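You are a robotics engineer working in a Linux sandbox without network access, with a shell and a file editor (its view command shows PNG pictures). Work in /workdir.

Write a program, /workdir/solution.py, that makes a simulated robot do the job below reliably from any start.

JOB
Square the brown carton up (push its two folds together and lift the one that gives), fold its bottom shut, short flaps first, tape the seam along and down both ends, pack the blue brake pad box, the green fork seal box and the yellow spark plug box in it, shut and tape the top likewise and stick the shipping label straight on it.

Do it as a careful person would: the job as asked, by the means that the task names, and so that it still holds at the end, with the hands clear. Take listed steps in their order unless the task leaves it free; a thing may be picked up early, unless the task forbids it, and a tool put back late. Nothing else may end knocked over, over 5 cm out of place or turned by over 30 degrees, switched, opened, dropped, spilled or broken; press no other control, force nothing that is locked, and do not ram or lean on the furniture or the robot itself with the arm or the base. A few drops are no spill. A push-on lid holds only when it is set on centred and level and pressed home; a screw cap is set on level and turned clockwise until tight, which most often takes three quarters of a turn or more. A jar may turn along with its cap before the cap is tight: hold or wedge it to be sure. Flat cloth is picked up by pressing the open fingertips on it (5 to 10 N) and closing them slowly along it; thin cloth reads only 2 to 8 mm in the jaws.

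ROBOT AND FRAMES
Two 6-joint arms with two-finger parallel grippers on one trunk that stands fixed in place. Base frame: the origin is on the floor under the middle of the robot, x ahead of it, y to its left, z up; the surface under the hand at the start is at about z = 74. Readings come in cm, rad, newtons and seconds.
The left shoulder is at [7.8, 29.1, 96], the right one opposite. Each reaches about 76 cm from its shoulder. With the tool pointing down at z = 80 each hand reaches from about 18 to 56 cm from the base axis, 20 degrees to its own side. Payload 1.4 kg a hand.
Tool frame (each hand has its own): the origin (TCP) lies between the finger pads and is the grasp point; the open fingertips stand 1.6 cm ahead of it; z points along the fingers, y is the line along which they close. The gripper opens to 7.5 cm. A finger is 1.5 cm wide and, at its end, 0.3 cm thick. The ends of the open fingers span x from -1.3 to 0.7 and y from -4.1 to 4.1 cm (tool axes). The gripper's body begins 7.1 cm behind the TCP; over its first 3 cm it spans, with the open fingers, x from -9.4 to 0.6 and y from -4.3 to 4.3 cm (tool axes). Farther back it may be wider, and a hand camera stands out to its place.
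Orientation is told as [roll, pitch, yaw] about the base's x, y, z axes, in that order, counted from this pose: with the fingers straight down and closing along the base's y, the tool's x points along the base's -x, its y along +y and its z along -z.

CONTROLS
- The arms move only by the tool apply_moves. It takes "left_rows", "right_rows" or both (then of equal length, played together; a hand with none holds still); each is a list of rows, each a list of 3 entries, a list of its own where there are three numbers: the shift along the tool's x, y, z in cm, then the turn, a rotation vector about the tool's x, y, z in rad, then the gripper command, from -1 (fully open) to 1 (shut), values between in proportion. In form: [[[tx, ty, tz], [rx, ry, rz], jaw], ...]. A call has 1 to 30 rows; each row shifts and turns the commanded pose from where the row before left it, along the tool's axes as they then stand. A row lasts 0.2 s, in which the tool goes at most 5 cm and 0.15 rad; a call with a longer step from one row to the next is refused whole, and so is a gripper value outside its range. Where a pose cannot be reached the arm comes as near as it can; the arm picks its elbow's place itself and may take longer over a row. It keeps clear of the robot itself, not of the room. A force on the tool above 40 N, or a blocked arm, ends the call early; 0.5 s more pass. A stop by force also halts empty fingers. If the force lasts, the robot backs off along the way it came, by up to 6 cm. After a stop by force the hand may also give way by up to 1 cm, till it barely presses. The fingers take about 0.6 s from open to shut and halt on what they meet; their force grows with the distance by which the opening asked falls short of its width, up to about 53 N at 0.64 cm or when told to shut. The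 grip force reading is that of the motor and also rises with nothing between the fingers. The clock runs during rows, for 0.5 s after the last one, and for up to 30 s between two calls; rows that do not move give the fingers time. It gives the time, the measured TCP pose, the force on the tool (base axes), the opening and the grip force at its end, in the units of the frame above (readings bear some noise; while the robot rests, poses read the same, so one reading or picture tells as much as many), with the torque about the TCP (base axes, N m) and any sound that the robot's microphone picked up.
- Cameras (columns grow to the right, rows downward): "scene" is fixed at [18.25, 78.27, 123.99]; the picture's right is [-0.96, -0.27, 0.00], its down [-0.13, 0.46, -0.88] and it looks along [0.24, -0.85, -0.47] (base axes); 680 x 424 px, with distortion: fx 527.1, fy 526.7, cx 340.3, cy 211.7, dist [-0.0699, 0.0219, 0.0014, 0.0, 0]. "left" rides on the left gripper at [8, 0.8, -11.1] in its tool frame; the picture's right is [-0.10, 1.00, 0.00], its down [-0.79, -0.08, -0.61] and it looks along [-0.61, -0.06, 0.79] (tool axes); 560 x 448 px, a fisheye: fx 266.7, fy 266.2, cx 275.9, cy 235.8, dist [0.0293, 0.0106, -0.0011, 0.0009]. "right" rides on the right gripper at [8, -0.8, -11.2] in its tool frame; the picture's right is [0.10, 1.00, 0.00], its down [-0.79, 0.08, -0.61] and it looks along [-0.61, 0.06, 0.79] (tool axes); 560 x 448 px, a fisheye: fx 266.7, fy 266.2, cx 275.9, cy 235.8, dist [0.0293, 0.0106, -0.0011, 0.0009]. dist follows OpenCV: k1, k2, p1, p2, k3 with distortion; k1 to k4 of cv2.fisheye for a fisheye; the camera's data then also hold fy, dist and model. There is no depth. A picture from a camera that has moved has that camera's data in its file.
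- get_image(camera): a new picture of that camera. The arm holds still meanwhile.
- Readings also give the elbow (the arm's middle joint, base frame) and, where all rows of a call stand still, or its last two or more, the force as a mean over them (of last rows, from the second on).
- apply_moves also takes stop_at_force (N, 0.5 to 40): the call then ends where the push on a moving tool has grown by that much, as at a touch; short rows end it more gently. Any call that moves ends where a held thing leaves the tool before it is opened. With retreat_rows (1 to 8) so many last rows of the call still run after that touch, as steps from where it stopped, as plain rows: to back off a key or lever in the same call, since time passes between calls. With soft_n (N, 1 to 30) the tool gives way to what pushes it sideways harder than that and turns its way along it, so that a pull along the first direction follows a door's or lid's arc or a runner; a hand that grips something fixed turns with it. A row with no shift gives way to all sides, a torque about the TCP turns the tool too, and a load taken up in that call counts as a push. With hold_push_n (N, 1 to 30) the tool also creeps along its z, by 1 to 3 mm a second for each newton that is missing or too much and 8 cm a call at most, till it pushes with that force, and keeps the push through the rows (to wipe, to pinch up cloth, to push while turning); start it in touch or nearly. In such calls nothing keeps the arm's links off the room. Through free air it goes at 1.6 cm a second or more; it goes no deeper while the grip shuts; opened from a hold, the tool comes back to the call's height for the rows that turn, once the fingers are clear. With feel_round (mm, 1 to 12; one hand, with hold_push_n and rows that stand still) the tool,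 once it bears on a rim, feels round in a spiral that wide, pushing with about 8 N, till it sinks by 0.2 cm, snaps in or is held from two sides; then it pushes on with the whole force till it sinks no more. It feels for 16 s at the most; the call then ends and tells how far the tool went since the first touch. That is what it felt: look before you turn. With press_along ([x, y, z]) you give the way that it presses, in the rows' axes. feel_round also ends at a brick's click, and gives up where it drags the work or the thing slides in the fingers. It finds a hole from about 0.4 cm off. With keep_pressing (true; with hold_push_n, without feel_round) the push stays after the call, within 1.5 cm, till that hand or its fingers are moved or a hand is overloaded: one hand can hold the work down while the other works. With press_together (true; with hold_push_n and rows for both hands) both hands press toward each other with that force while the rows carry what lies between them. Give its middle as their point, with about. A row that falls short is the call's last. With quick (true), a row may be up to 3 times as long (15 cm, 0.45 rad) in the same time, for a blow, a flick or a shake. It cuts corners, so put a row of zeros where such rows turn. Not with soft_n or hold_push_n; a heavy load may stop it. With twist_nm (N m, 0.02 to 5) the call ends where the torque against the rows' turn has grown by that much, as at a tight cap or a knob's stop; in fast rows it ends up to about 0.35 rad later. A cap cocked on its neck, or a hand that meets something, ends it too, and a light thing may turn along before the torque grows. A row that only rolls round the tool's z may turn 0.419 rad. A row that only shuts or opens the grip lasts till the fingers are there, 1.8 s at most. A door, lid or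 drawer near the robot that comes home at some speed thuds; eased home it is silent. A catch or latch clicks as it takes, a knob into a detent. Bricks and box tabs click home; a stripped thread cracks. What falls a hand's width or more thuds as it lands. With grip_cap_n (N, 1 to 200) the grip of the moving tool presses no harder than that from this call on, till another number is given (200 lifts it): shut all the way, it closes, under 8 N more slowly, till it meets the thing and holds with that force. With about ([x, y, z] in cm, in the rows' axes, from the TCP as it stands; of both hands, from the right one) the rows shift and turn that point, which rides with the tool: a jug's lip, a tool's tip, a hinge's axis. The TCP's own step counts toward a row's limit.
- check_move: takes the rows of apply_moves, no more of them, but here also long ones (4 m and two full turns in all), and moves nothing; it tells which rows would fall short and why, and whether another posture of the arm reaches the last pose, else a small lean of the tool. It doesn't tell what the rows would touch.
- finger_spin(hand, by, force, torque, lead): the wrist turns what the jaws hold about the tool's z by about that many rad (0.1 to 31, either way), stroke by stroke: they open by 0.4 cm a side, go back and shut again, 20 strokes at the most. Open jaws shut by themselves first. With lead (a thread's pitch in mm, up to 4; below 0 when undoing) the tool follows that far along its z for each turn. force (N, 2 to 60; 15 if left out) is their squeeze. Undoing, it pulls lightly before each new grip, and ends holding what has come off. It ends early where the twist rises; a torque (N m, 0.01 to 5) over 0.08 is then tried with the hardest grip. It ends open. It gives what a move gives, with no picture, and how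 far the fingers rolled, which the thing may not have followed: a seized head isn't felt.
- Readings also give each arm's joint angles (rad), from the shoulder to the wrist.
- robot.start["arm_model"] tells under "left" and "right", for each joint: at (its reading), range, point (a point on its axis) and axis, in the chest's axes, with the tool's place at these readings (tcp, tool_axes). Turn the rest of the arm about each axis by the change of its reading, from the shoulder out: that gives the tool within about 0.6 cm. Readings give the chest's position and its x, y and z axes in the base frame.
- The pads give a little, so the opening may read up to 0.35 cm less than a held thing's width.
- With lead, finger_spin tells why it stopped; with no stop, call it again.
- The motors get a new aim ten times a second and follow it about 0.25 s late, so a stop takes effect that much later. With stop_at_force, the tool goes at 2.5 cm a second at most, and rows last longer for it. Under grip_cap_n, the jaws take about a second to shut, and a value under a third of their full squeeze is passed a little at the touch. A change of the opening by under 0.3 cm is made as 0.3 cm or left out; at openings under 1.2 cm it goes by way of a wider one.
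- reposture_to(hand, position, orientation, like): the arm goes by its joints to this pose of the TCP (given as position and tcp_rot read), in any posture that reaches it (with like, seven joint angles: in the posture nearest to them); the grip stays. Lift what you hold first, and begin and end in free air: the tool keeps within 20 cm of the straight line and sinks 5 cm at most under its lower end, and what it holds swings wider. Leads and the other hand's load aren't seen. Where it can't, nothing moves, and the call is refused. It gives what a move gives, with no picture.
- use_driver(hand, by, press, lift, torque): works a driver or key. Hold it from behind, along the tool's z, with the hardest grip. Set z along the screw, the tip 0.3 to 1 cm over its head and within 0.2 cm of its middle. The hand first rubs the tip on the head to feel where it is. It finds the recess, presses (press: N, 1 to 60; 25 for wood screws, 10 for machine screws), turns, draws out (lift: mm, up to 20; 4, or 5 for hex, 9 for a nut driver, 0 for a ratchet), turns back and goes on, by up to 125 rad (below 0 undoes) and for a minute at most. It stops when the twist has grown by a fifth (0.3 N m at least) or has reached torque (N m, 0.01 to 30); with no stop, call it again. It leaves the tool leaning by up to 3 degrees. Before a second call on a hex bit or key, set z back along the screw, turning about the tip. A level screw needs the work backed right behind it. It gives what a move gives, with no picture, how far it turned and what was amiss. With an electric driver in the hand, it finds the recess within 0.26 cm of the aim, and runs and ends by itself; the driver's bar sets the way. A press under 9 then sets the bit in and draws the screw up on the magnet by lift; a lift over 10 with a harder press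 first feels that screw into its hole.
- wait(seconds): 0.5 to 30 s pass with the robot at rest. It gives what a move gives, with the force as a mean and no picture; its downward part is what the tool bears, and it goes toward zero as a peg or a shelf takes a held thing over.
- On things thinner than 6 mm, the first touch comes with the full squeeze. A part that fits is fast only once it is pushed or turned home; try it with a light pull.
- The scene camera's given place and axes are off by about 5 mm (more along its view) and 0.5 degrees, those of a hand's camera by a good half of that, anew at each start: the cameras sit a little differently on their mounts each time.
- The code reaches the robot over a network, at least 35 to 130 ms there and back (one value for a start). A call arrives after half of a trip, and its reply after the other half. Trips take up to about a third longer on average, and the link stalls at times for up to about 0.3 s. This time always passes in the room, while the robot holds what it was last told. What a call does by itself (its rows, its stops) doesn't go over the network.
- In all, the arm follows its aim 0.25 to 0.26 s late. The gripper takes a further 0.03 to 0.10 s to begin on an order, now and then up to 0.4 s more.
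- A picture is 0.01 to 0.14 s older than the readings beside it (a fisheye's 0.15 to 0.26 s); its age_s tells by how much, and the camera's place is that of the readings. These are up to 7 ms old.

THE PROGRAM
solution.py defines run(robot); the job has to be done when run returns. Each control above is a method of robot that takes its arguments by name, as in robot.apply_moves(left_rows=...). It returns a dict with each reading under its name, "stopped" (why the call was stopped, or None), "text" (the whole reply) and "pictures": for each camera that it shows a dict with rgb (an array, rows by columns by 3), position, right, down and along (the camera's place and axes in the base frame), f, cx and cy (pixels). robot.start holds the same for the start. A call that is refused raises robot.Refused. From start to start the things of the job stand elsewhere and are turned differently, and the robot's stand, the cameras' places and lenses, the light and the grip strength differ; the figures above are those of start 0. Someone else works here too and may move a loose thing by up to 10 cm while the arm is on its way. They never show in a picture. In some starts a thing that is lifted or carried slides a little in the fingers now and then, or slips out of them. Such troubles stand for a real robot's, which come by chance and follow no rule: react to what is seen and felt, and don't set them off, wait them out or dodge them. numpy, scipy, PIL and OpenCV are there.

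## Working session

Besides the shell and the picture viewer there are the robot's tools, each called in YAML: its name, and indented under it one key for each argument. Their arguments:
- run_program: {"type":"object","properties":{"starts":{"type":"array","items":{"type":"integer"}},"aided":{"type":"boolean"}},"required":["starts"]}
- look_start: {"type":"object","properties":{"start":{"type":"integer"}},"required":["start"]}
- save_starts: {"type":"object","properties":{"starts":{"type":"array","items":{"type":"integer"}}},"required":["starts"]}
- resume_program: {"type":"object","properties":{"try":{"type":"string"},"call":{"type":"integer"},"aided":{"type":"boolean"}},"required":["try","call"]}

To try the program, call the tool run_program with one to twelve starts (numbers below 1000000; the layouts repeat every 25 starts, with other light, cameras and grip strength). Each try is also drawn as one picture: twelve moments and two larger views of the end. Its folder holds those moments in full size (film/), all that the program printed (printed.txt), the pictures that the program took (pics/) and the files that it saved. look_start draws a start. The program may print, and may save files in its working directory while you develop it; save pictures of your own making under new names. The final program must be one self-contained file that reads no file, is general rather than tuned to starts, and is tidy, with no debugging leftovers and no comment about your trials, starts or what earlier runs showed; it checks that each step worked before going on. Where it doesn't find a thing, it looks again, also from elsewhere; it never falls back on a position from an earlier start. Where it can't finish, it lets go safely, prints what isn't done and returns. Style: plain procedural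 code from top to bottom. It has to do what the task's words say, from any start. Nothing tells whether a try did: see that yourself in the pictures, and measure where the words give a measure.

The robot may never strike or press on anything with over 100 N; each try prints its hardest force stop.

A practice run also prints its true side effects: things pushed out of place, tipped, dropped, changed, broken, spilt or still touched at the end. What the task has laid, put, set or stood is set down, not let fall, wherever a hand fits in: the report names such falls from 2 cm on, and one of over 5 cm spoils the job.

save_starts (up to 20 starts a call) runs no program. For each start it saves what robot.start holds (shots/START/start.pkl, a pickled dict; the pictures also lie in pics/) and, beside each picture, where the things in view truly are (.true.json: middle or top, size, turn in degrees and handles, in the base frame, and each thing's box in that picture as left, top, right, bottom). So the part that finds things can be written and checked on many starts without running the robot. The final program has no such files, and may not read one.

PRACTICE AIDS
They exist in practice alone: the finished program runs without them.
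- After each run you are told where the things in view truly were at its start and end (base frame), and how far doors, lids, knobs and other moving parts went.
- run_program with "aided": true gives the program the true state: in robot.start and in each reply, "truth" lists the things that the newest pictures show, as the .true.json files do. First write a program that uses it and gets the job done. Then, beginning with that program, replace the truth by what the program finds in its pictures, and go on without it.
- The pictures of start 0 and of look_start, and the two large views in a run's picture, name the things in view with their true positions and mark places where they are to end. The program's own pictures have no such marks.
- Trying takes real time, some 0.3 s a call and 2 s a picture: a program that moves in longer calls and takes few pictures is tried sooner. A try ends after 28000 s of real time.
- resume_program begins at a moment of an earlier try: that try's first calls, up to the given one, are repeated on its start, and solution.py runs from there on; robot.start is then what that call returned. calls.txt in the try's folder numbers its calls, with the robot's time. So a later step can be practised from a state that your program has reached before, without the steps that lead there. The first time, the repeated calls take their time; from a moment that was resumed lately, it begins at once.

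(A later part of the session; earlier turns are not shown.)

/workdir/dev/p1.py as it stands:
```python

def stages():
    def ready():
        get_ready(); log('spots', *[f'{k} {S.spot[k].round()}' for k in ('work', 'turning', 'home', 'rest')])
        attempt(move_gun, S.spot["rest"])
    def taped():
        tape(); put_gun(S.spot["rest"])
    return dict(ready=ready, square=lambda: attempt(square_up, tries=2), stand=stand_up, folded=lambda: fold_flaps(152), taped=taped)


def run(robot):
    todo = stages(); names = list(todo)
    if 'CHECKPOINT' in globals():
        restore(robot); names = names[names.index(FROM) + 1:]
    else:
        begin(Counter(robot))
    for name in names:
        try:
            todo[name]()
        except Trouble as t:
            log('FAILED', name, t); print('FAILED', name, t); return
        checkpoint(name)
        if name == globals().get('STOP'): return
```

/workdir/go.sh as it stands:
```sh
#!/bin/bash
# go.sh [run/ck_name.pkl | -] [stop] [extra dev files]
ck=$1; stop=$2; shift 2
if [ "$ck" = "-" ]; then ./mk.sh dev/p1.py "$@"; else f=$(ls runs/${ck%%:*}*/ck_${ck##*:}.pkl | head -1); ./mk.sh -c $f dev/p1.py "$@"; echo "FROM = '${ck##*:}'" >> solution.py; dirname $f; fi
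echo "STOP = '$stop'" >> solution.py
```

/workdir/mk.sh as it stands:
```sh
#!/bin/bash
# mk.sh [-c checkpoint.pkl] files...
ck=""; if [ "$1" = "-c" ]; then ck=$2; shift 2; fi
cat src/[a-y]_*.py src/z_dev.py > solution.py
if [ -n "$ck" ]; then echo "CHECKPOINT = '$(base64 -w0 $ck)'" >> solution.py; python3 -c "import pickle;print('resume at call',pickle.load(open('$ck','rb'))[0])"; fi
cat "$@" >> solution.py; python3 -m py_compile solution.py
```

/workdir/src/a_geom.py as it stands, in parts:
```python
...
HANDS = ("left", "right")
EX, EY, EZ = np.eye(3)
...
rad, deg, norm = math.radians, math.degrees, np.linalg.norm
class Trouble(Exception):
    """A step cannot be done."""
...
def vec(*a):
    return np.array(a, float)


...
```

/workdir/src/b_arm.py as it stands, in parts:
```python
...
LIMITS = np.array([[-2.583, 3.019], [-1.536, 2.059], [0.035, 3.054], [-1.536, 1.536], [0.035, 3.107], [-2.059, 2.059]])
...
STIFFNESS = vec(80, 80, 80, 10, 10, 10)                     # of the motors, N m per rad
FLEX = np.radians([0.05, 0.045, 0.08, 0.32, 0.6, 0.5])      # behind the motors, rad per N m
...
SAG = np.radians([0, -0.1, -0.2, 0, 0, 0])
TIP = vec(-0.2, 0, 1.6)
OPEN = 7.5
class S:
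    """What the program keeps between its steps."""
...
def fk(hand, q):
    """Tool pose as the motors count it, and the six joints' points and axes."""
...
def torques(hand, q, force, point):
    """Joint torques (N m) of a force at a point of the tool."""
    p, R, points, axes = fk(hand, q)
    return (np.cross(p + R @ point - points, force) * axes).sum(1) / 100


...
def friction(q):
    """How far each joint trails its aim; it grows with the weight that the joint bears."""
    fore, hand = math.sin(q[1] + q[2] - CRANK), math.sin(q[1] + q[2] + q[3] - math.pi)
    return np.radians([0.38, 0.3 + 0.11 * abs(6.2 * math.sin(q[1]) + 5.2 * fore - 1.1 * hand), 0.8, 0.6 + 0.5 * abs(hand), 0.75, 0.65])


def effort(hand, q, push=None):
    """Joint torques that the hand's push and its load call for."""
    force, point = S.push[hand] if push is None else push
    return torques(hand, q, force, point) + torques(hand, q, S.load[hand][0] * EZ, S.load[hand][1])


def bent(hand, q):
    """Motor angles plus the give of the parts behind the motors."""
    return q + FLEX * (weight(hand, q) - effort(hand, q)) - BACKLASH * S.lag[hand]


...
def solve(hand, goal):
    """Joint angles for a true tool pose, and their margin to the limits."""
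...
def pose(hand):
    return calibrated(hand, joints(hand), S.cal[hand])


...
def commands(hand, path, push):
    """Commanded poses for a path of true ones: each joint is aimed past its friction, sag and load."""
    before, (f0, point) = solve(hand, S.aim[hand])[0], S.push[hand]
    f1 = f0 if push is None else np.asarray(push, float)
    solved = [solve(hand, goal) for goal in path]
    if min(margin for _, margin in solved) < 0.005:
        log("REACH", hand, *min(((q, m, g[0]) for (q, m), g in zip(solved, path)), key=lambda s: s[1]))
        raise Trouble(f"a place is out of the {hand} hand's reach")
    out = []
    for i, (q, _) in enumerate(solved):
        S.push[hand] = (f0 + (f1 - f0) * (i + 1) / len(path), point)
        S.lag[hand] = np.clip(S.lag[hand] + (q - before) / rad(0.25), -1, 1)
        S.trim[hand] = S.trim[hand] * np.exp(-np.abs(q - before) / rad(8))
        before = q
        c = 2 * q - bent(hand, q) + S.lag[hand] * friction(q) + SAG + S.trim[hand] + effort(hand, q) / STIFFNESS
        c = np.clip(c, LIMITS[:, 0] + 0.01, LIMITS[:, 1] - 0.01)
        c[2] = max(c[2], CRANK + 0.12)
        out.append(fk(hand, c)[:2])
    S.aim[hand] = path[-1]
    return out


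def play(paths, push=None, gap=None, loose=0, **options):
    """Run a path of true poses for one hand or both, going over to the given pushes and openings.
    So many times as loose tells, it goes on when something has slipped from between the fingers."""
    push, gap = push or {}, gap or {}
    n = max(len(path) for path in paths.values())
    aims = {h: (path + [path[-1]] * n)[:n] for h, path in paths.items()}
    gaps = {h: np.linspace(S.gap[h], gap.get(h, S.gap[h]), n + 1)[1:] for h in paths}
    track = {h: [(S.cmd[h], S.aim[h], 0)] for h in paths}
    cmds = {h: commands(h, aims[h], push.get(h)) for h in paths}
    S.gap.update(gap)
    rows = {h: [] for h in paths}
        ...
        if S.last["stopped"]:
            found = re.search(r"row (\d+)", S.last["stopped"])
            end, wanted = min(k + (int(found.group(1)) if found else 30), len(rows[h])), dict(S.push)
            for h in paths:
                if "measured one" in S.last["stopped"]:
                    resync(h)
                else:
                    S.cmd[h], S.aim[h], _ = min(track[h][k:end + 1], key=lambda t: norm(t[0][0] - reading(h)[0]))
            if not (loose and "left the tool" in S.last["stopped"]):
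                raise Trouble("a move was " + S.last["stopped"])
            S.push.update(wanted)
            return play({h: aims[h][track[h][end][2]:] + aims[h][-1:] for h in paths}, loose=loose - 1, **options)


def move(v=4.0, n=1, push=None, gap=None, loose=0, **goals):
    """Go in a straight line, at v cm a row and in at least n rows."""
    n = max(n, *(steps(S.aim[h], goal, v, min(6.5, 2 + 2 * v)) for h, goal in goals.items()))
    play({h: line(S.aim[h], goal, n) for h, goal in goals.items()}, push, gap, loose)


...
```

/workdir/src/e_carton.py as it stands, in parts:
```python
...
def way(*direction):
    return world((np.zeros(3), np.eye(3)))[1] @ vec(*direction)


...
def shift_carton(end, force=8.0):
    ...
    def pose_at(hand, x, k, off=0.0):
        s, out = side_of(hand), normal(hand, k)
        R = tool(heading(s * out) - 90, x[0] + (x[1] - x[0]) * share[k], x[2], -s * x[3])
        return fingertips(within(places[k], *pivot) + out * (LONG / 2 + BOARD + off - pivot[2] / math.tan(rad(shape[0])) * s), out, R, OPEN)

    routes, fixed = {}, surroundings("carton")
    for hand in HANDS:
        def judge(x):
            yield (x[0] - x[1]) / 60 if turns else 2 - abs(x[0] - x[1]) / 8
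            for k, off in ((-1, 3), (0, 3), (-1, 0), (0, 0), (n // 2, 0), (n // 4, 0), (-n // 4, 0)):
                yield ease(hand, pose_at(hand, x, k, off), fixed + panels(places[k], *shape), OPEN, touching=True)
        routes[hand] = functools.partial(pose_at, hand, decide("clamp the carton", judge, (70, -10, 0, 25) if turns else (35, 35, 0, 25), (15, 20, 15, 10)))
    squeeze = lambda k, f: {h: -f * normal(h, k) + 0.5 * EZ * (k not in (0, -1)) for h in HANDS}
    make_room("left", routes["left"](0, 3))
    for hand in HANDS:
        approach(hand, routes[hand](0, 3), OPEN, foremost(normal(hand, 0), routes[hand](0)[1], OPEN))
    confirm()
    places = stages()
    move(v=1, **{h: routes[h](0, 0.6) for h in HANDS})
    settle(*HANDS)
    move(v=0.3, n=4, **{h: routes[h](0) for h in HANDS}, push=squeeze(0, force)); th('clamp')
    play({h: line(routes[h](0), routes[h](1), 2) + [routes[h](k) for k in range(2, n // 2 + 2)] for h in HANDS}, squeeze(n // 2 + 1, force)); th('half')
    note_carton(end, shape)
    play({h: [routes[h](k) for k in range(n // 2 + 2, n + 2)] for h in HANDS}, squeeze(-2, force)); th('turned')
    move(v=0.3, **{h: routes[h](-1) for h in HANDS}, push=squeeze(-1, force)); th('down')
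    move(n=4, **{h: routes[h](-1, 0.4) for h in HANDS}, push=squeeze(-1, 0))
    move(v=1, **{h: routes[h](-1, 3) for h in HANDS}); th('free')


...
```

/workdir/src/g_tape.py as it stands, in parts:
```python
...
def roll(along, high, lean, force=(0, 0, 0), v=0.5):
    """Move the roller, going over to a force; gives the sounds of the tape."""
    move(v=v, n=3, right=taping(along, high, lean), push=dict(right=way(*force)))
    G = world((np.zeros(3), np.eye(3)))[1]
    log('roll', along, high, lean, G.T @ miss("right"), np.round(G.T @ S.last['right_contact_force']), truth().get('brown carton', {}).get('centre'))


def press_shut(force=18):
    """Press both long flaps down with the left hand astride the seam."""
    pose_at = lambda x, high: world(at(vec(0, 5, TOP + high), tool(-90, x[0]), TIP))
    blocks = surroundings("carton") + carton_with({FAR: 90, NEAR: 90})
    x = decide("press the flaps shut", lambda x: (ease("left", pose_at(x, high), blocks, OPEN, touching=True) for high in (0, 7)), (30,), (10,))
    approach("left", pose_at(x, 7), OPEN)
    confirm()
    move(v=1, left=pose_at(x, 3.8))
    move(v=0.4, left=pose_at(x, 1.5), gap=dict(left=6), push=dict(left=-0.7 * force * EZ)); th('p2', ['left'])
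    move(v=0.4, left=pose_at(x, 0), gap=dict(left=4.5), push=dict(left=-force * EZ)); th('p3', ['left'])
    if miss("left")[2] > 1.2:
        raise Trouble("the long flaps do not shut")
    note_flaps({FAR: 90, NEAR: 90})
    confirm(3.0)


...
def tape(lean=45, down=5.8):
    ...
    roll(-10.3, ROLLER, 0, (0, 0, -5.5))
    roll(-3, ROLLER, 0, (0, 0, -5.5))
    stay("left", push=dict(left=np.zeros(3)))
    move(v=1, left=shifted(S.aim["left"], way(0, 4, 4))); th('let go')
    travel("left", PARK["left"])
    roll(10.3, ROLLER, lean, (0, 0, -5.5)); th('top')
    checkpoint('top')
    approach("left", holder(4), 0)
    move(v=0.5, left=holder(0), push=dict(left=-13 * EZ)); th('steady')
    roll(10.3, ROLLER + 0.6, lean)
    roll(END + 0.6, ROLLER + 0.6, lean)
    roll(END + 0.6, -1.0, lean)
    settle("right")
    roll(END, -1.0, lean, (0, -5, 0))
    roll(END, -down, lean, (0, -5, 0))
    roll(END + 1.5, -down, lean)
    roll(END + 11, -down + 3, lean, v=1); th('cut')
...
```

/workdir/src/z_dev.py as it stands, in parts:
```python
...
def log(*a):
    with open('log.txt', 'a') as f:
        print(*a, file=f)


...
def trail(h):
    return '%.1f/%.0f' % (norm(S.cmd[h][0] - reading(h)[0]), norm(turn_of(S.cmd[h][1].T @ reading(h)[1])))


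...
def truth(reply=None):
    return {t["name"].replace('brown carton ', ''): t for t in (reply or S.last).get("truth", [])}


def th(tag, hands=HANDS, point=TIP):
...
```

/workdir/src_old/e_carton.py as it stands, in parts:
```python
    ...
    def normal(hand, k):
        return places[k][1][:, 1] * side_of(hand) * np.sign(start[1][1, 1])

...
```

```bash
cd /workdir; python3 - <<'EOF'
p='src/b_arm.py'; s=open(p).read()
s=s.replace('''        c = 2 * q - bent(hand, q) + S.lag[hand] * friction(q) + SAG + S.trim[hand] + effort(hand, q) / STIFFNESS
        c = np.clip(c, LIMITS[:, 0] + 0.01, LIMITS[:, 1] - 0.01)
''','''        lead = q - bent(hand, q) + S.lag[hand] * friction(q) + SAG + S.trim[hand] + effort(hand, q) / STIFFNESS
        over = max(norm(fk(hand, q + lead)[0] - fk(hand, q)[0]) / LEAD_CM, np.abs(lead).max() / LEAD_RAD, 1)
        if over > 1 and i == len(path) - 1: log('   capped', hand, round(over, 2), np.round(lead, 2), S.push[hand][0])
        c = np.clip(q + lead / over, LIMITS[:, 0] + 0.01, LIMITS[:, 1] - 0.01)
''')
s=s.replace('''TIP = vec(-0.2, 0, 1.6)''','''LEAD_CM, LEAD_RAD = 8.8, 0.22                               # an arm that trails its command by much more counts as blocked
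TIP = vec(-0.2, 0, 1.6)''')
open(p,'w').write(s)
EOF
./go.sh - taped; for k in 1 6; do OMP_NUM_THREADS=1 python3 dry.py $k; grep -e capped -e '^==' /tmp/dry/log.txt | cut -c1-100 | sed 's/  */ /g'; done
```

```text
1 ok 215 cpu 14 []
== seek_supplies 46.0 18.0
== seek_gun 51.0 -51.0
== move_gun
== square_up
 capped right 1.15 [ 0.08 -0.02 0.03 0.14 -0.25 0.07] [ 0. 14. 0.4]
 capped left 1.24 [ 0.12 0.02 -0.06 -0.19 -0.24 0.08] [ 0. -20. -5.]
 capped right 1.61 [ 0.12 -0.02 0.03 0.21 -0.35 0.09] [ 0. 20. 0.6]
 capped left 1.09 [ 0.1 0.02 -0.05 -0.17 -0.21 0.07] [ 0. -17.85 -5. ]
 capped right 1.33 [ 0.11 -0.01 0.03 0.16 -0.29 0.08] [ 0. 17.85 -2.78]
== tip_over -1
== fold_right_flap 152
== push_left_flap
== crimp_left_flap 152
== crease 2
== crease 0
 capped left 1.25 [ 0.01 0.08 0.07 0.19 -0. -0.01] [ 0. 0. -12.6]
 capped left 2.04 [ 0.01 0.16 0.1 0.28 -0. -0.01] [ 0. 0. -18.]
 capped left 1.42 [ 0.01 0.12 0.07 0.16 0.1 -0.02] [ 0. 0. -13.]
6 ok 211 cpu 17 []
== seek_supplies 51.0 3.0
== seek_gun 56.0 -66.0
== move_gun
== square_up
 capped left 1.01 [ 0.09 0.03 -0.04 -0.15 -0.15 0.06] [ 0. -14. -5.]
 capped right 1.14 [ 0.09 -0.02 0.04 0.22 -0.21 0.07] [ 0. 14. 0.4]
 capped left 1.55 [ 0.13 0.02 -0.06 -0.25 -0.22 0.08] [ 0. -20. -5.]
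 capped right 1.57 [ 0.13 -0.01 0.05 0.33 -0.29 0.09] [ 0. 20. 0.6]
 capped left 1.36 [ 0.11 0.02 -0.05 -0.21 -0.19 0.08] [ 0. -17.85 -5. ]
 capped right 1.37 [ 0.11 0. 0.06 0.28 -0.23 0.08] [ 0. 17.85 -2.78]
== tip_over -1
== fold_right_flap 152
== push_left_flap
== crimp_left_flap 152
== crease 2
== crease 0
 capped left 1.84 [-0.01 0.12 0.08 0.24 -0.01 0.01] [ 0. 0. -12.6]
 capped left 2.56 [-0.01 0.17 0.11 0.35 -0.01 0.01] [ 0. 0. -18.]
 capped left 1.66 [ 0.01 0.13 0.08 0.2 0.07 -0.03] [ 0. 0. -13.]
```

```bash
cd /workdir; python3 - <<'EOF'
p='src/b_arm.py'; s=open(p).read()
a=s.index("        lead = q - bent(hand, q)"); b=s.index("        c[2] = max(c[2]")
s=s[:a]+'''        c = 2 * q - bent(hand, q) + S.lag[hand] * friction(q) + SAG + S.trim[hand] + effort(hand, q) / STIFFNESS
        c = np.clip(c, LIMITS[:, 0] + 0.01, LIMITS[:, 1] - 0.01)
'''+s[b:]
s=s.replace('''LEAD_CM, LEAD_RAD = 8.8, 0.22                               # an arm that trails its command by much more counts as blocked
''','')
s=s.replace('''def play(paths''','''def bearable(hand, goal, force):
    """The force, cut down so that the soft arm does not trail its command so far that it counts as blocked."""
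    q = solve(hand, goal)[0]
    lead = torques(hand, q, force, TIP) * (1 / STIFFNESS + FLEX)
    return force * min(1, 7.5 / norm(fk(hand, q + lead)[0] - fk(hand, q)[0]))


def play(paths''')
s=s.replace('''def play(paths, push=None, gap=None, loose=0, **options):
    """Run a path of true poses for one hand or both, going over to the given pushes and openings.
    So many times as loose tells, it goes on when something has slipped from between the fingers."""''','''def play(paths, push=None, gap=None, lenient=0, **options):
    """Run a path of true poses for one hand or both, going over to the given pushes and openings.
    If lenient, it goes on that many times after a stop that has left the hands on their way, pushing a little less."""''')
a=s.index('            if not (loose and'); b=s.index('def move(')
s=s[:a]+'''            ahead = {h: aims[h][track[h][end][2]:] for h in paths}
            if not lenient or max(norm(pose(h)[0] - ahead[h][0][0]) for h in paths) > 2.5:
                raise Trouble("a move was " + S.last["stopped"])
            S.push.update({h: (0.85 * wanted[h][0], wanted[h][1]) for h in paths})
            return play({h: ahead[h] + ahead[h][-1:] for h in paths}, lenient=lenient - 1, **options)


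'''+s[b:]
s=s.replace("gap=None, loose=0, **goals","gap=None, lenient=0, **goals").replace("push, gap, loose)","push, gap, lenient)")
open(p,'w').write(s)
p='src/f_flaps.py'; s=open(p).read()
s=s.replace("loose=2","lenient=2")
open(p,'w').write(s)
p='src/e_carton.py'; s=open(p).read()
s=s.replace('''    squeeze = lambda k, f: {h: -f * normal(h, k) + 0.5 * EZ * (k not in (0, -1)) for h in HANDS}
''','''    force = min(norm(bearable(h, routes[h](k), -force * normal(h, k))) for h in HANDS for k in (0, -1))
    squeeze = lambda k, f: {h: -f * normal(h, k) + 0.5 * EZ * (k not in (0, -1)) for h in HANDS}
''')
s=s.replace("push=squeeze(0, force)); th('clamp')","push=squeeze(0, force), lenient=2); th('clamp'); log('force', force)")
s=s.replace("squeeze(n // 2 + 1, force)); th","squeeze(n // 2 + 1, force), lenient=2); th").replace("squeeze(-2, force)); th","squeeze(-2, force), lenient=2); th").replace("push=squeeze(-1, force)); th","push=squeeze(-1, force), lenient=2); th")
open(p,'w').write(s)
p='src/g_tape.py'; s=open(p).read()
s=s.replace("def press_shut(force=18):","def press_shut():")
s=s.replace('''(0, 7)), (30,), (10,))''','''(0, 7)), (25,), (8,))''')
s=s.replace('''    move(v=0.4, left=pose_at(x, 1.5), gap=dict(left=6), push=dict(left=-0.7 * force * EZ)); th('p2', ['left'])
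    move(v=0.4, left=pose_at(x, 0), gap=dict(left=4.5), push=dict(left=-force * EZ)); th('p3', ['left'])
''','''    force = bearable("left", pose_at(x, 0), -14 * EZ)
    move(v=0.4, left=pose_at(x, 1.5), gap=dict(left=6), push=dict(left=0.8 * force), lenient=2); th('p2', ['left'])
    move(v=0.4, left=pose_at(x, 0), gap=dict(left=4.5), push=dict(left=force), lenient=2); th('p3', ['left']); log('force', force)
''')
s=s.replace("push=dict(left=-13 * EZ)); th('steady')","push=dict(left=bearable(\"left\", holder(0), -13 * EZ)), lenient=2); th('steady')")
s=s.replace("push=dict(right=way(*force)))","push=dict(right=way(*force)), lenient=1)")
s=s.replace("truth().get('brown carton', {}).get('centre'))","truth().get('brown carton', {}).get('centre'), trail('right'))")
open(p,'w').write(s)
EOF
./go.sh - taped; OMP_NUM_THREADS=1 python3 dry.py 1 6; grep -e force -e press -e steady /tmp/dry/log.txt;  ./go.sh 069:folded taped
```

```text
1 ok 215 cpu 14 []
6 ok 211 cpu 18 []
force 8.0
force 8.0
decide press the flaps shut [59.8] 0.89
force [-0.   -0.   -6.02]
decide steady the carton [-70.13 -10.12 -36.8    4.94   5.73] 1.0
resume at call 353
runs/069_start1
```

```bash
cd /workdir; ls; wc -l src/*.py; cat go.sh; cat dev/p1.py
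```

```text
L.py
__pycache__
ba.py
ba2.py
ck_a70_1.pkl
ck_a90_1.pkl
ck_cal_1.pkl
ck_creased.pkl
ck_down.pkl
ck_end.pkl
ck_gun_1.pkl
ck_half.pkl
ck_lab0.pkl
ck_lab1.pkl
ck_lab2.pkl
ck_lab4.pkl
ck_long.pkl
ck_short1.pkl
ck_short2.pkl
ck_short3.pkl
ck_short4.pkl
ck_shut.pkl
ck_sq_1.pkl
ck_stand_1.pkl
ck_tape_1.pkl
ck_wall.pkl
ck_wall_1.pkl
col.py
crop.py
cs.py
dev
dry.py
dryall.sh
em.py
em2.py
em3.py
em4.py
f1.py
f2.py
fast.py
g1.py
go.sh
last.sh
lay.py
lay2.py
lg.sh
mk.sh
mont.py
ov.py
ov2.py
pics
plot.py
pnp.py
pr1.py
pr2.py
r1.py
r2.py
r3.py
r4.py
r5.py
r6.py
r7.py
r8.py
r9.py
runs
shots
solution.py
src
src_old
start0
t1.py
t2.py
t3.py
t4.py
t5.py
t6.py
t7.py
t8.py
t_cal.py
v
  130 src/a_geom.py
  313 src/b_arm.py
  212 src/c_plan.py
  266 src/c_see.py
   92 src/d_cal.py
  171 src/d_find.py
  191 src/e_carton.py
  184 src/f_flaps.py
  189 src/g_tape.py
   24 src/h_pack.py
   17 src/y_run.py
   90 src/z_dev.py
 1879 total
#!/bin/bash
# go.sh [run/ck_name.pkl | -] [stop] [extra dev files]
ck=$1; stop=$2; shift 2
if [ "$ck" = "-" ]; then ./mk.sh dev/p1.py "$@"; else f=$(ls runs/${ck%%:*}*/ck_${ck##*:}.pkl | head -1); ./mk.sh -c $f dev/p1.py "$@"; echo "FROM = '${ck##*:}'" >> solution.py; dirname $f; fi
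echo "STOP = '$stop'" >> solution.py

def stages():
    def ready():
        get_ready(); log('spots', *[f'{k} {S.spot[k].round()}' for k in ('work', 'turning', 'home', 'rest')])
        attempt(move_gun, S.spot["rest"])
    def taped():
        tape(); put_gun(S.spot["rest"])
    return dict(ready=ready, square=lambda: attempt(square_up, tries=2), stand=stand_up, folded=lambda: fold_flaps(152), taped=taped)


def run(robot):
    todo = stages(); names = list(todo)
    if 'CHECKPOINT' in globals():
        restore(robot); names = names[names.index(FROM) + 1:]
    else:
        begin(Counter(robot))
    for name in names:
        try:
            todo[name]()
        except Trouble as t:
            log('FAILED', name, t); print('FAILED', name, t); return
        checkpoint(name)
        if name == globals().get('STOP'): return
```

```bash
cd /workdir; cat src/a_geom.py src/b_arm.py
```

```text
import functools
import itertools
import math
import re

import cv2
import numpy as np
from scipy.spatial.distance import cdist
from scipy.spatial.transform import Rotation

HANDS = ("left", "right")
EX, EY, EZ = np.eye(3)
DOWN = np.diag([-1.0, 1.0, -1.0])
rad, deg, norm = math.radians, math.degrees, np.linalg.norm


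class Trouble(Exception):
    """A step cannot be done."""


# ---------------------------------------------------------------- geometry
# Lengths are in cm, angles in degrees (joints: radians). A pose is (point, axes);
# a block is (middle, axes, half sizes).

def vec(*a):
    return np.array(a, float)


def unit(v):
    return np.asarray(v, float) / norm(v, axis=-1, keepdims=True)


def sin(degrees):
    return math.sin(rad(degrees))


def cos(degrees):
    return math.cos(rad(degrees))


def turn(w):
    """Rotation by a rotation vector in degrees."""
    return cv2.Rodrigues(np.radians(np.asarray(w, float)))[0]


def rot(axis, degrees):
    return turn(unit(axis) * degrees)


def turn_of(R):
    return np.degrees(Rotation.from_matrix(R).as_rotvec())


def heading(v):
    return deg(math.atan2(v[1], v[0]))


def wrap(angle, period=360.0):
    return (angle + period / 2) % period - period / 2


def tool(yaw=0.0, pitch=0.0, roll=0.0, side=0.0):
    """Tool axes: fingers down, raised by pitch toward the heading yaw, leant to the left by side, rolled."""
    return rot(EZ, yaw) @ rot(EY, -pitch) @ rot(EX, side) @ rot(EZ, roll) @ DOWN


def at(place, R, point):
    """The pose that puts a point, given in the tool's axes, at a place."""
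    return np.asarray(place, float) - R @ np.asarray(point, float), R


def between(a, b, t):
    return a[0] + (b[0] - a[0]) * t, a[1] @ turn(turn_of(a[1].T @ b[1]) * t)


def line(a, b, n):
    return [between(a, b, i / n) for i in range(1, n + 1)]


def steps(a, b, cm, degrees):
    return max(1, math.ceil(max(norm(b[0] - a[0]) / cm, norm(turn_of(a[1].T @ b[1])) / degrees)))


def depth(origin, dirs, blocks):
    """Distance along each ray to the nearest block (inf where there is none)."""
    best = np.full(len(dirs), np.inf)
    for c, A, s in blocks:
        o, d = (origin - c) @ A, dirs @ A + 1e-12
        t0, t1 = (-s - o) / d, (s - o) / d
        near, far = np.minimum(t0, t1).max(1), np.maximum(t0, t1).min(1)
        best = np.where((near < far) & (near > 0), np.minimum(best, near), best)
    return best


def clearance(points, blocks):
    """Distance from each point to the nearest block (below 0: inside)."""
    c, A, s = (np.array(part) for part in zip(*blocks))
    d = np.abs((points - c[:, None]) @ A) - s[:, None]
    return (np.sqrt((np.maximum(d, 0) ** 2).sum(2)) + np.minimum(d.max(2), 0)).min(0)


def within(frame, *point):
    return frame[0] + frame[1] @ vec(*point)


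def upright(x, y, yaw, z):
    return vec(x, y, z), rot(EZ, yaw)


def carried(frame, blocks):
    return [(within(frame, *c), frame[1] @ A, s) for c, A, s in blocks]


def corners(*blocks):
    return np.vstack([c + (np.array(list(itertools.product((-1, 1), repeat=3))) * s) @ A.T for c, A, s in blocks])


def swung(goal, hinge, axis, angle):
    Q = rot(axis, angle)
    return hinge + Q @ (goal[0] - hinge), Q @ goal[1]


def shifted(goal, by):
    return goal[0] + by, goal[1]


def block(x, y, z):
    """The upright block between these bounds."""
    bounds = np.array([x, y, z], float)
    return bounds.mean(1), np.eye(3), (bounds[:, 1] - bounds[:, 0]) / 2


# ---------------------------------------------------------------- the arms

LIMITS = np.array([[-2.583, 3.019], [-1.536, 2.059], [0.035, 3.054], [-1.536, 1.536], [0.035, 3.107], [-2.059, 2.059]])
UPPER, FORE, CRANK = 26.4, math.hypot(24.5, 6.0), math.atan2(6.0, 24.5)
STIFFNESS = vec(80, 80, 80, 10, 10, 10)                     # of the motors, N m per rad
FLEX = np.radians([0.05, 0.045, 0.08, 0.32, 0.6, 0.5])      # behind the motors, rad per N m
BACKLASH = np.radians([0.16, 0.08, 0.04, 0.03, 0.08, 0.09])
SAG = np.radians([0, -0.1, -0.2, 0, 0, 0])
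TIP = vec(-0.2, 0, 1.6)
OPEN = 7.5


class S:
    """What the program keeps between its steps."""
    robot = last = None
    cal = {}    # per camera: errors of the arm's base (6), its joints (6) and the camera's mount (6)
    cmd = {}    # pose last commanded, as the motors count it
    aim = {}    # true pose last wanted
    lag = {}    # side of each joint's friction band, -1 to 1
    trim = {}   # joint offsets that make up for what is left of the sag
    push = {}   # force that the hand is to exert, and where (tool axes)
    load = {}   # weight that the hand carries, and where (tool axes)
    gap = {}    # opening last asked for
    held = {}   # points of what the hand carries (tool axes)
    thing = {}  # name of what the hand carries
    room = {}   # blocks of each thing to keep clear of
    white = {}  # tint of the bench in each camera
    eye = {}    # a picture by each hand's camera, for planning where to look from
    spot = {}   # x, y and heading of each loose thing where it was last seen or set down
    grip = None             # where and how the gun is held, in its own axes
    place = shape = None    # the carton's pose; its corner angle and the angles of its lower and upper flaps


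def side_of(hand):
    return 1 if hand == "left" else -1


def fk(hand, q):
    """Tool pose as the motors count it, and the six joints' points and axes."""
    s = side_of(hand)
    p, R, points, axes = vec(6, 30 * s, 96), np.eye(3), [], []
    for axis, angle, link in zip((-s * EZ, EY, EY, EY, s * EX, s * EZ), np.degrees(q) - (0, 0, 90, 90, 90, 0),
                                 ((2, 0, 0), (0, 0, UPPER), (24.5, 0, 6), (0, 0, -7.4), (0, 0, 0), (-4.4, 0, -16.63))):
        points.append(p)
        axes.append(R @ axis)
        R = R @ turn(axis * angle)
        p = p + R @ link
    return p, R @ DOWN, np.array(points), np.array(axes)


def ik(hand, p, R):
    """Joint angles for a pose as the motors count it, and their margin to the limits (below 0: out of reach)."""
    s = side_of(hand)
    w = p - R @ vec(4.4, 0, 16.63) - vec(6, 30 * s, 96)
    yaw = math.atan2(w[1], w[0])
    M = rot(EZ, -deg(yaw)) @ R @ DOWN
    pitch, side, roll = math.atan2(M[0, 2], M[2, 2]), -math.asin(np.clip(M[1, 2], -1, 1)), math.atan2(M[1, 0], M[1, 1])
    r, h = math.hypot(w[0], w[1]) - 2 + 7.4 * math.sin(pitch), w[2] + 7.4 * math.cos(pitch)
    d = math.hypot(r, h)
    bend = math.acos(np.clip((d * d - UPPER**2 - FORE**2) / (2 * UPPER * FORE), -1, 1))
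    lift = math.atan2(r, h) - math.atan2(FORE * math.sin(bend), UPPER + FORE * math.cos(bend))
    q = vec(-s * yaw, lift, bend + CRANK, pitch - lift - bend - CRANK + math.pi, math.pi / 2 + s * side, s * roll)
    return q, min(np.min(q - LIMITS[:, 0]), np.min(LIMITS[:, 1] - q), (UPPER + FORE - d) / 10, (math.hypot(w[0], w[1]) - 3) / 15)


def torques(hand, q, force, point):
    """Joint torques (N m) of a force at a point of the tool."""
    p, R, points, axes = fk(hand, q)
    return (np.cross(p + R @ point - points, force) * axes).sum(1) / 100


def weight(hand, q):
    """Joint torques (N m) of the arm's own weight."""
    p, R, points, axes = fk(hand, q)
    masses = [(1.47, points[1:3].mean(0), 2), (0.98, points[2:4].mean(0), 3), (0.47, points[3], 3),
              (0.4, points[4], 4), (0.8, p + R @ vec(-3, 0, -9), 6)]
    return sum((np.cross(c - points, -0.0981 * m * EZ) * axes).sum(1) * (np.arange(6) < n) for m, c, n in masses)


def friction(q):
    """How far each joint trails its aim; it grows with the weight that the joint bears."""
    fore, hand = math.sin(q[1] + q[2] - CRANK), math.sin(q[1] + q[2] + q[3] - math.pi)
    return np.radians([0.38, 0.3 + 0.11 * abs(6.2 * math.sin(q[1]) + 5.2 * fore - 1.1 * hand), 0.8, 0.6 + 0.5 * abs(hand), 0.75, 0.65])


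def effort(hand, q, push=None):
    """Joint torques that the hand's push and its load call for."""
    force, point = S.push[hand] if push is None else push
    return torques(hand, q, force, point) + torques(hand, q, S.load[hand][0] * EZ, S.load[hand][1])


def bent(hand, q):
    """Motor angles plus the give of the parts behind the motors."""
    return q + FLEX * (weight(hand, q) - effort(hand, q)) - BACKLASH * S.lag[hand]


def calibrated(hand, q, cal):
    """True tool pose for joint angles q."""
    p, R = fk(hand, q + np.radians(cal[6:12]))[:2]
    base, tilt = vec(6, 30 * side_of(hand), 96), turn(cal[3:6])
    return base + cal[:3] + tilt @ (p - base), tilt @ R


def solve(hand, goal):
    """Joint angles for a true tool pose, and their margin to the limits."""
    cal = S.cal[hand]
    base, tilt = vec(6, 30 * side_of(hand), 96), turn(cal[3:6])
    q, margin = ik(hand, base + tilt.T @ (goal[0] - cal[:3] - base), tilt.T @ goal[1])
    q = q - np.radians(cal[6:12])
    return q, min(margin, np.min(q - LIMITS[:, 0]), np.min(LIMITS[:, 1] - q))


def reading(hand, reply=None):
    reply = reply or S.last
    return np.array(reply[hand + "_position"], float), Rotation.from_euler("xyz", reply[hand + "_tcp_rot"]).as_matrix() @ DOWN


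def joints(hand):
    return bent(hand, ik(hand, *reading(hand))[0])


def pose(hand):
    return calibrated(hand, joints(hand), S.cal[hand])


def where(hand, point=TIP):
    p, R = pose(hand)
    return p + R @ point


def opening(hand):
    return S.last[hand + "_finger_gap"]


def hand_parts(goal, gap):
    """The hand as convex sets of points: two fingers, the body, the wrist and the camera."""
    def cuts(*rows):
        return np.array([(x, y, z) for z, xs, ys in rows for x in xs for y in ys], float)
    g, w = gap / 2, 5.9 - 0.15 * gap
    finger = cuts((1.6, (-1.0, 0.6), (g, g + 0.3)), (-1, (-2.6, 0.7), (g, g + 0.75)), (-6.6, (-8.0, 0.7), (g, g + 2.6)))
    parts = [finger, finger * (1, -1, 1), cuts((-7.1, (-9.4, 0.6), (-w, w)), (-10.1, (-9.4, 0.6), (-w, w))),
             cuts((-10, (-7.4, -1.4), (-3, 3)), (-19.5, (-7.4, -1.4), (-3, 3))),
             cuts((-9.8, (7.3, 10.5), (-2.3, 2.3)), (-13.5, (-1.4, 10.5), (-2.3, 2.3)))]
    return [goal[0] + part @ goal[1].T for part in parts]


def skeleton(hand, q):
    """The arm as a line through its shoulder, elbow, crank and two wrist joints to the wrist's motor."""
    points, axes = fk(hand, q)[2:]
    crank = points[2] + rot(axes[2], deg(CRANK) - 90) @ (points[3] - points[2]) * 6 / FORE
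    return np.array([*points[1:3], crank, *points[3:5], points[4] + 7 * side_of(hand) * axes[4] + 0.2 * (points[3] - points[4])])


def arm_parts(hand):
    """The arm's links as convex sets of points."""
    points = skeleton(hand, joints(hand) + np.radians(S.cal[hand][6:12])) + S.cal[hand][:3]
    ball = 4.6 * np.vstack([np.eye(3), -np.eye(3), unit(np.array(np.meshgrid(*[(-1, 1)] * 3)).reshape(3, -1).T)])
    return [np.vstack([a + ball, b + ball]) for a, b in zip(points, points[1:])]


# ---------------------------------------------------------------- moving

def resync(hand):
    """Take the measured pose as the commanded one, as the robot does when it is blocked."""
    S.lag[hand], S.trim[hand], S.push[hand] = np.zeros(6), np.zeros(6), (np.zeros(3), TIP)
    S.cmd[hand], S.aim[hand] = reading(hand), pose(hand)


def regain(hand):
    """Make the commanded pose known again after the arm has fallen short of it."""
    try:
        place, R = reading(hand)
        S.last = S.robot.reposture_to(hand=hand, position=S.last[hand + "_position"], orientation=S.last[hand + "_tcp_rot"])
        resync(hand)
        S.cmd[hand] = place, R
    except S.robot.Refused:
        resync(hand)


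def carry(hand, name, points=np.zeros((0, 3)), load=(0.0, TIP)):
    S.thing[hand], S.held[hand], S.load[hand] = name, points, load


def begin(robot):
    S.robot, S.last = robot, robot.start
    S.cal["scene"] = np.zeros(18)
    for hand in HANDS:
        S.cal[hand] = np.r_[0, 0, 0, 0, -1.0, np.zeros(13)]
        S.gap[hand] = min(OPEN, opening(hand))
        carry(hand, None)
        resync(hand)


def commands(hand, path, push):
    """Commanded poses for a path of true ones: each joint is aimed past its friction, sag and load."""
    before, (f0, point) = solve(hand, S.aim[hand])[0], S.push[hand]
    f1 = f0 if push is None else np.asarray(push, float)
    solved = [solve(hand, goal) for goal in path]
    if min(margin for _, margin in solved) < 0.005:
        log("REACH", hand, *min(((q, m, g[0]) for (q, m), g in zip(solved, path)), key=lambda s: s[1]))
        raise Trouble(f"a place is out of the {hand} hand's reach")
    out = []
    for i, (q, _) in enumerate(solved):
        S.push[hand] = (f0 + (f1 - f0) * (i + 1) / len(path), point)
        S.lag[hand] = np.clip(S.lag[hand] + (q - before) / rad(0.25), -1, 1)
        S.trim[hand] = S.trim[hand] * np.exp(-np.abs(q - before) / rad(8))
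        before = q
        c = 2 * q - bent(hand, q) + S.lag[hand] * friction(q) + SAG + S.trim[hand] + effort(hand, q) / STIFFNESS
        c = np.clip(c, LIMITS[:, 0] + 0.01, LIMITS[:, 1] - 0.01)
        c[2] = max(c[2], CRANK + 0.12)
        out.append(fk(hand, c)[:2])
    S.aim[hand] = path[-1]
    return out


def bearable(hand, goal, force):
    """The force, cut down so that the soft arm does not trail its command so far that it counts as blocked."""
    q = solve(hand, goal)[0]
    lead = torques(hand, q, force, TIP) * (1 / STIFFNESS + FLEX)
    return force * min(1, 7.5 / norm(fk(hand, q + lead)[0] - fk(hand, q)[0]))


def play(paths, push=None, gap=None, lenient=0, **options):
    """Run a path of true poses for one hand or both, going over to the given pushes and openings.
    If lenient, it goes on that many times after a stop that has left the hands on their way, pushing a little less."""
    push, gap = push or {}, gap or {}
    n = max(len(path) for path in paths.values())
    aims = {h: (path + [path[-1]] * n)[:n] for h, path in paths.items()}
    gaps = {h: np.linspace(S.gap[h], gap.get(h, S.gap[h]), n + 1)[1:] for h in paths}
    track = {h: [(S.cmd[h], S.aim[h], 0)] for h in paths}
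    cmds = {h: commands(h, aims[h], push.get(h)) for h in paths}
    S.gap.update(gap)
    rows = {h: [] for h in paths}
    for i in range(n):
        k = max(steps(S.cmd[h], cmds[h][i], 4.85, 8.3) for h in paths)
        for h in paths:
            for q, Q in line(S.cmd[h], cmds[h][i], k):
                p, R = S.cmd[h]
                t, w = (R.T @ (q - p)).round(2), np.radians(turn_of(R.T @ Q)).round(3)
                t, w = t * (norm(t) > 0.045), w * (norm(w) > 0.0025)
                rows[h].append([t.tolist(), w.tolist(), float(1 - 2 * gaps[h][i] / OPEN)])
                S.cmd[h] = (p + R @ t, R @ turn(np.degrees(w)))
                track[h].append((S.cmd[h], aims[h][i], i))
    for k in range(0, len(rows[h]), 30):
        S.last = S.robot.apply_moves(**{h + "_rows": r[k:k + 30] for h, r in rows.items()}, **options)
        log_reply()
        if "out of reach" in S.last["text"]:
            for h in paths:
                regain(h)
            raise Trouble("an arm fell short of its way")
        if S.last["stopped"]:
            found = re.search(r"row (\d+)", S.last["stopped"])
            end, wanted = min(k + (int(found.group(1)) if found else 30), len(rows[h])), dict(S.push)
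            for h in paths:
                if "measured one" in S.last["stopped"]:
                    resync(h)
                else:
                    S.cmd[h], S.aim[h], _ = min(track[h][k:end + 1], key=lambda t: norm(t[0][0] - reading(h)[0]))
            ahead = {h: aims[h][track[h][end][2]:] for h in paths}
            if not lenient or max(norm(pose(h)[0] - ahead[h][0][0]) for h in paths) > 2.5:
                raise Trouble("a move was " + S.last["stopped"])
            S.push.update({h: (0.85 * wanted[h][0], wanted[h][1]) for h in paths})
            return play({h: ahead[h] + ahead[h][-1:] for h in paths}, lenient=lenient - 1, **options)


def move(v=4.0, n=1, push=None, gap=None, lenient=0, **goals):
    """Go in a straight line, at v cm a row and in at least n rows."""
    n = max(n, *(steps(S.aim[h], goal, v, min(6.5, 2 + 2 * v)) for h, goal in goals.items()))
    play({h: line(S.aim[h], goal, n) for h, goal in goals.items()}, push, gap, lenient)


def swing(gap=None, **goals):
    """Go through free air by the joints."""
    ends = {h: (solve(h, S.aim[h])[0], solve(h, goal)[0]) for h, goal in goals.items()}
    n = max(int(np.abs(b - a).max() / 0.085) + 2 for a, b in ends.values())
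    play({h: [calibrated(h, a + (b - a) * i / n, S.cal[h]) for i in range(1, n)] + [goals[h]] * 2
          for h, (a, b) in ends.items()}, gap=gap)


def stay(*hands, n=3, push=None, gap=None, **options):
    play({h: [S.aim[h]] * n for h in hands}, push, gap, **options)


def settle(*hands, tol=0.15, rounds=3):
    """Trim away what the hands have fallen short of their aims."""
    for _ in range(rounds):
        todo = [h for h in hands if norm(pose(h)[0] - S.aim[h][0]) > tol or norm(turn_of(pose(h)[1].T @ S.aim[h][1])) > 6 * tol]
        if not todo:
            return
        for h in todo:
            short = solve(h, S.aim[h])[0] - joints(h)
            off = np.abs(short) > np.radians([0.12, 0.12, 0.15, 0.25, 0.25, 0.5])
            S.trim[h] = np.where(off & (S.lag[h] * np.sign(short) > 0.9), S.trim[h] + 0.8 * short, S.trim[h])
            S.lag[h] = np.where(off, np.sign(short), S.lag[h])
        stay(*todo, n=2)


def rest(seconds):
    S.last = S.robot.wait(seconds=seconds)


def miss(hand):
    """How far the point that pushes is from where it should be."""
    return where(hand, S.push[hand][1]) - within(S.aim[hand], *S.push[hand][1])


def shut(hand, force, thinnest, thickest):
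    """Close the fingers; is something of this thickness between them?"""
    stay(hand, n=7, gap={hand: 0}, grip_cap_n=force)
    stay(hand)
    return thinnest <= opening(hand) <= thickest
```

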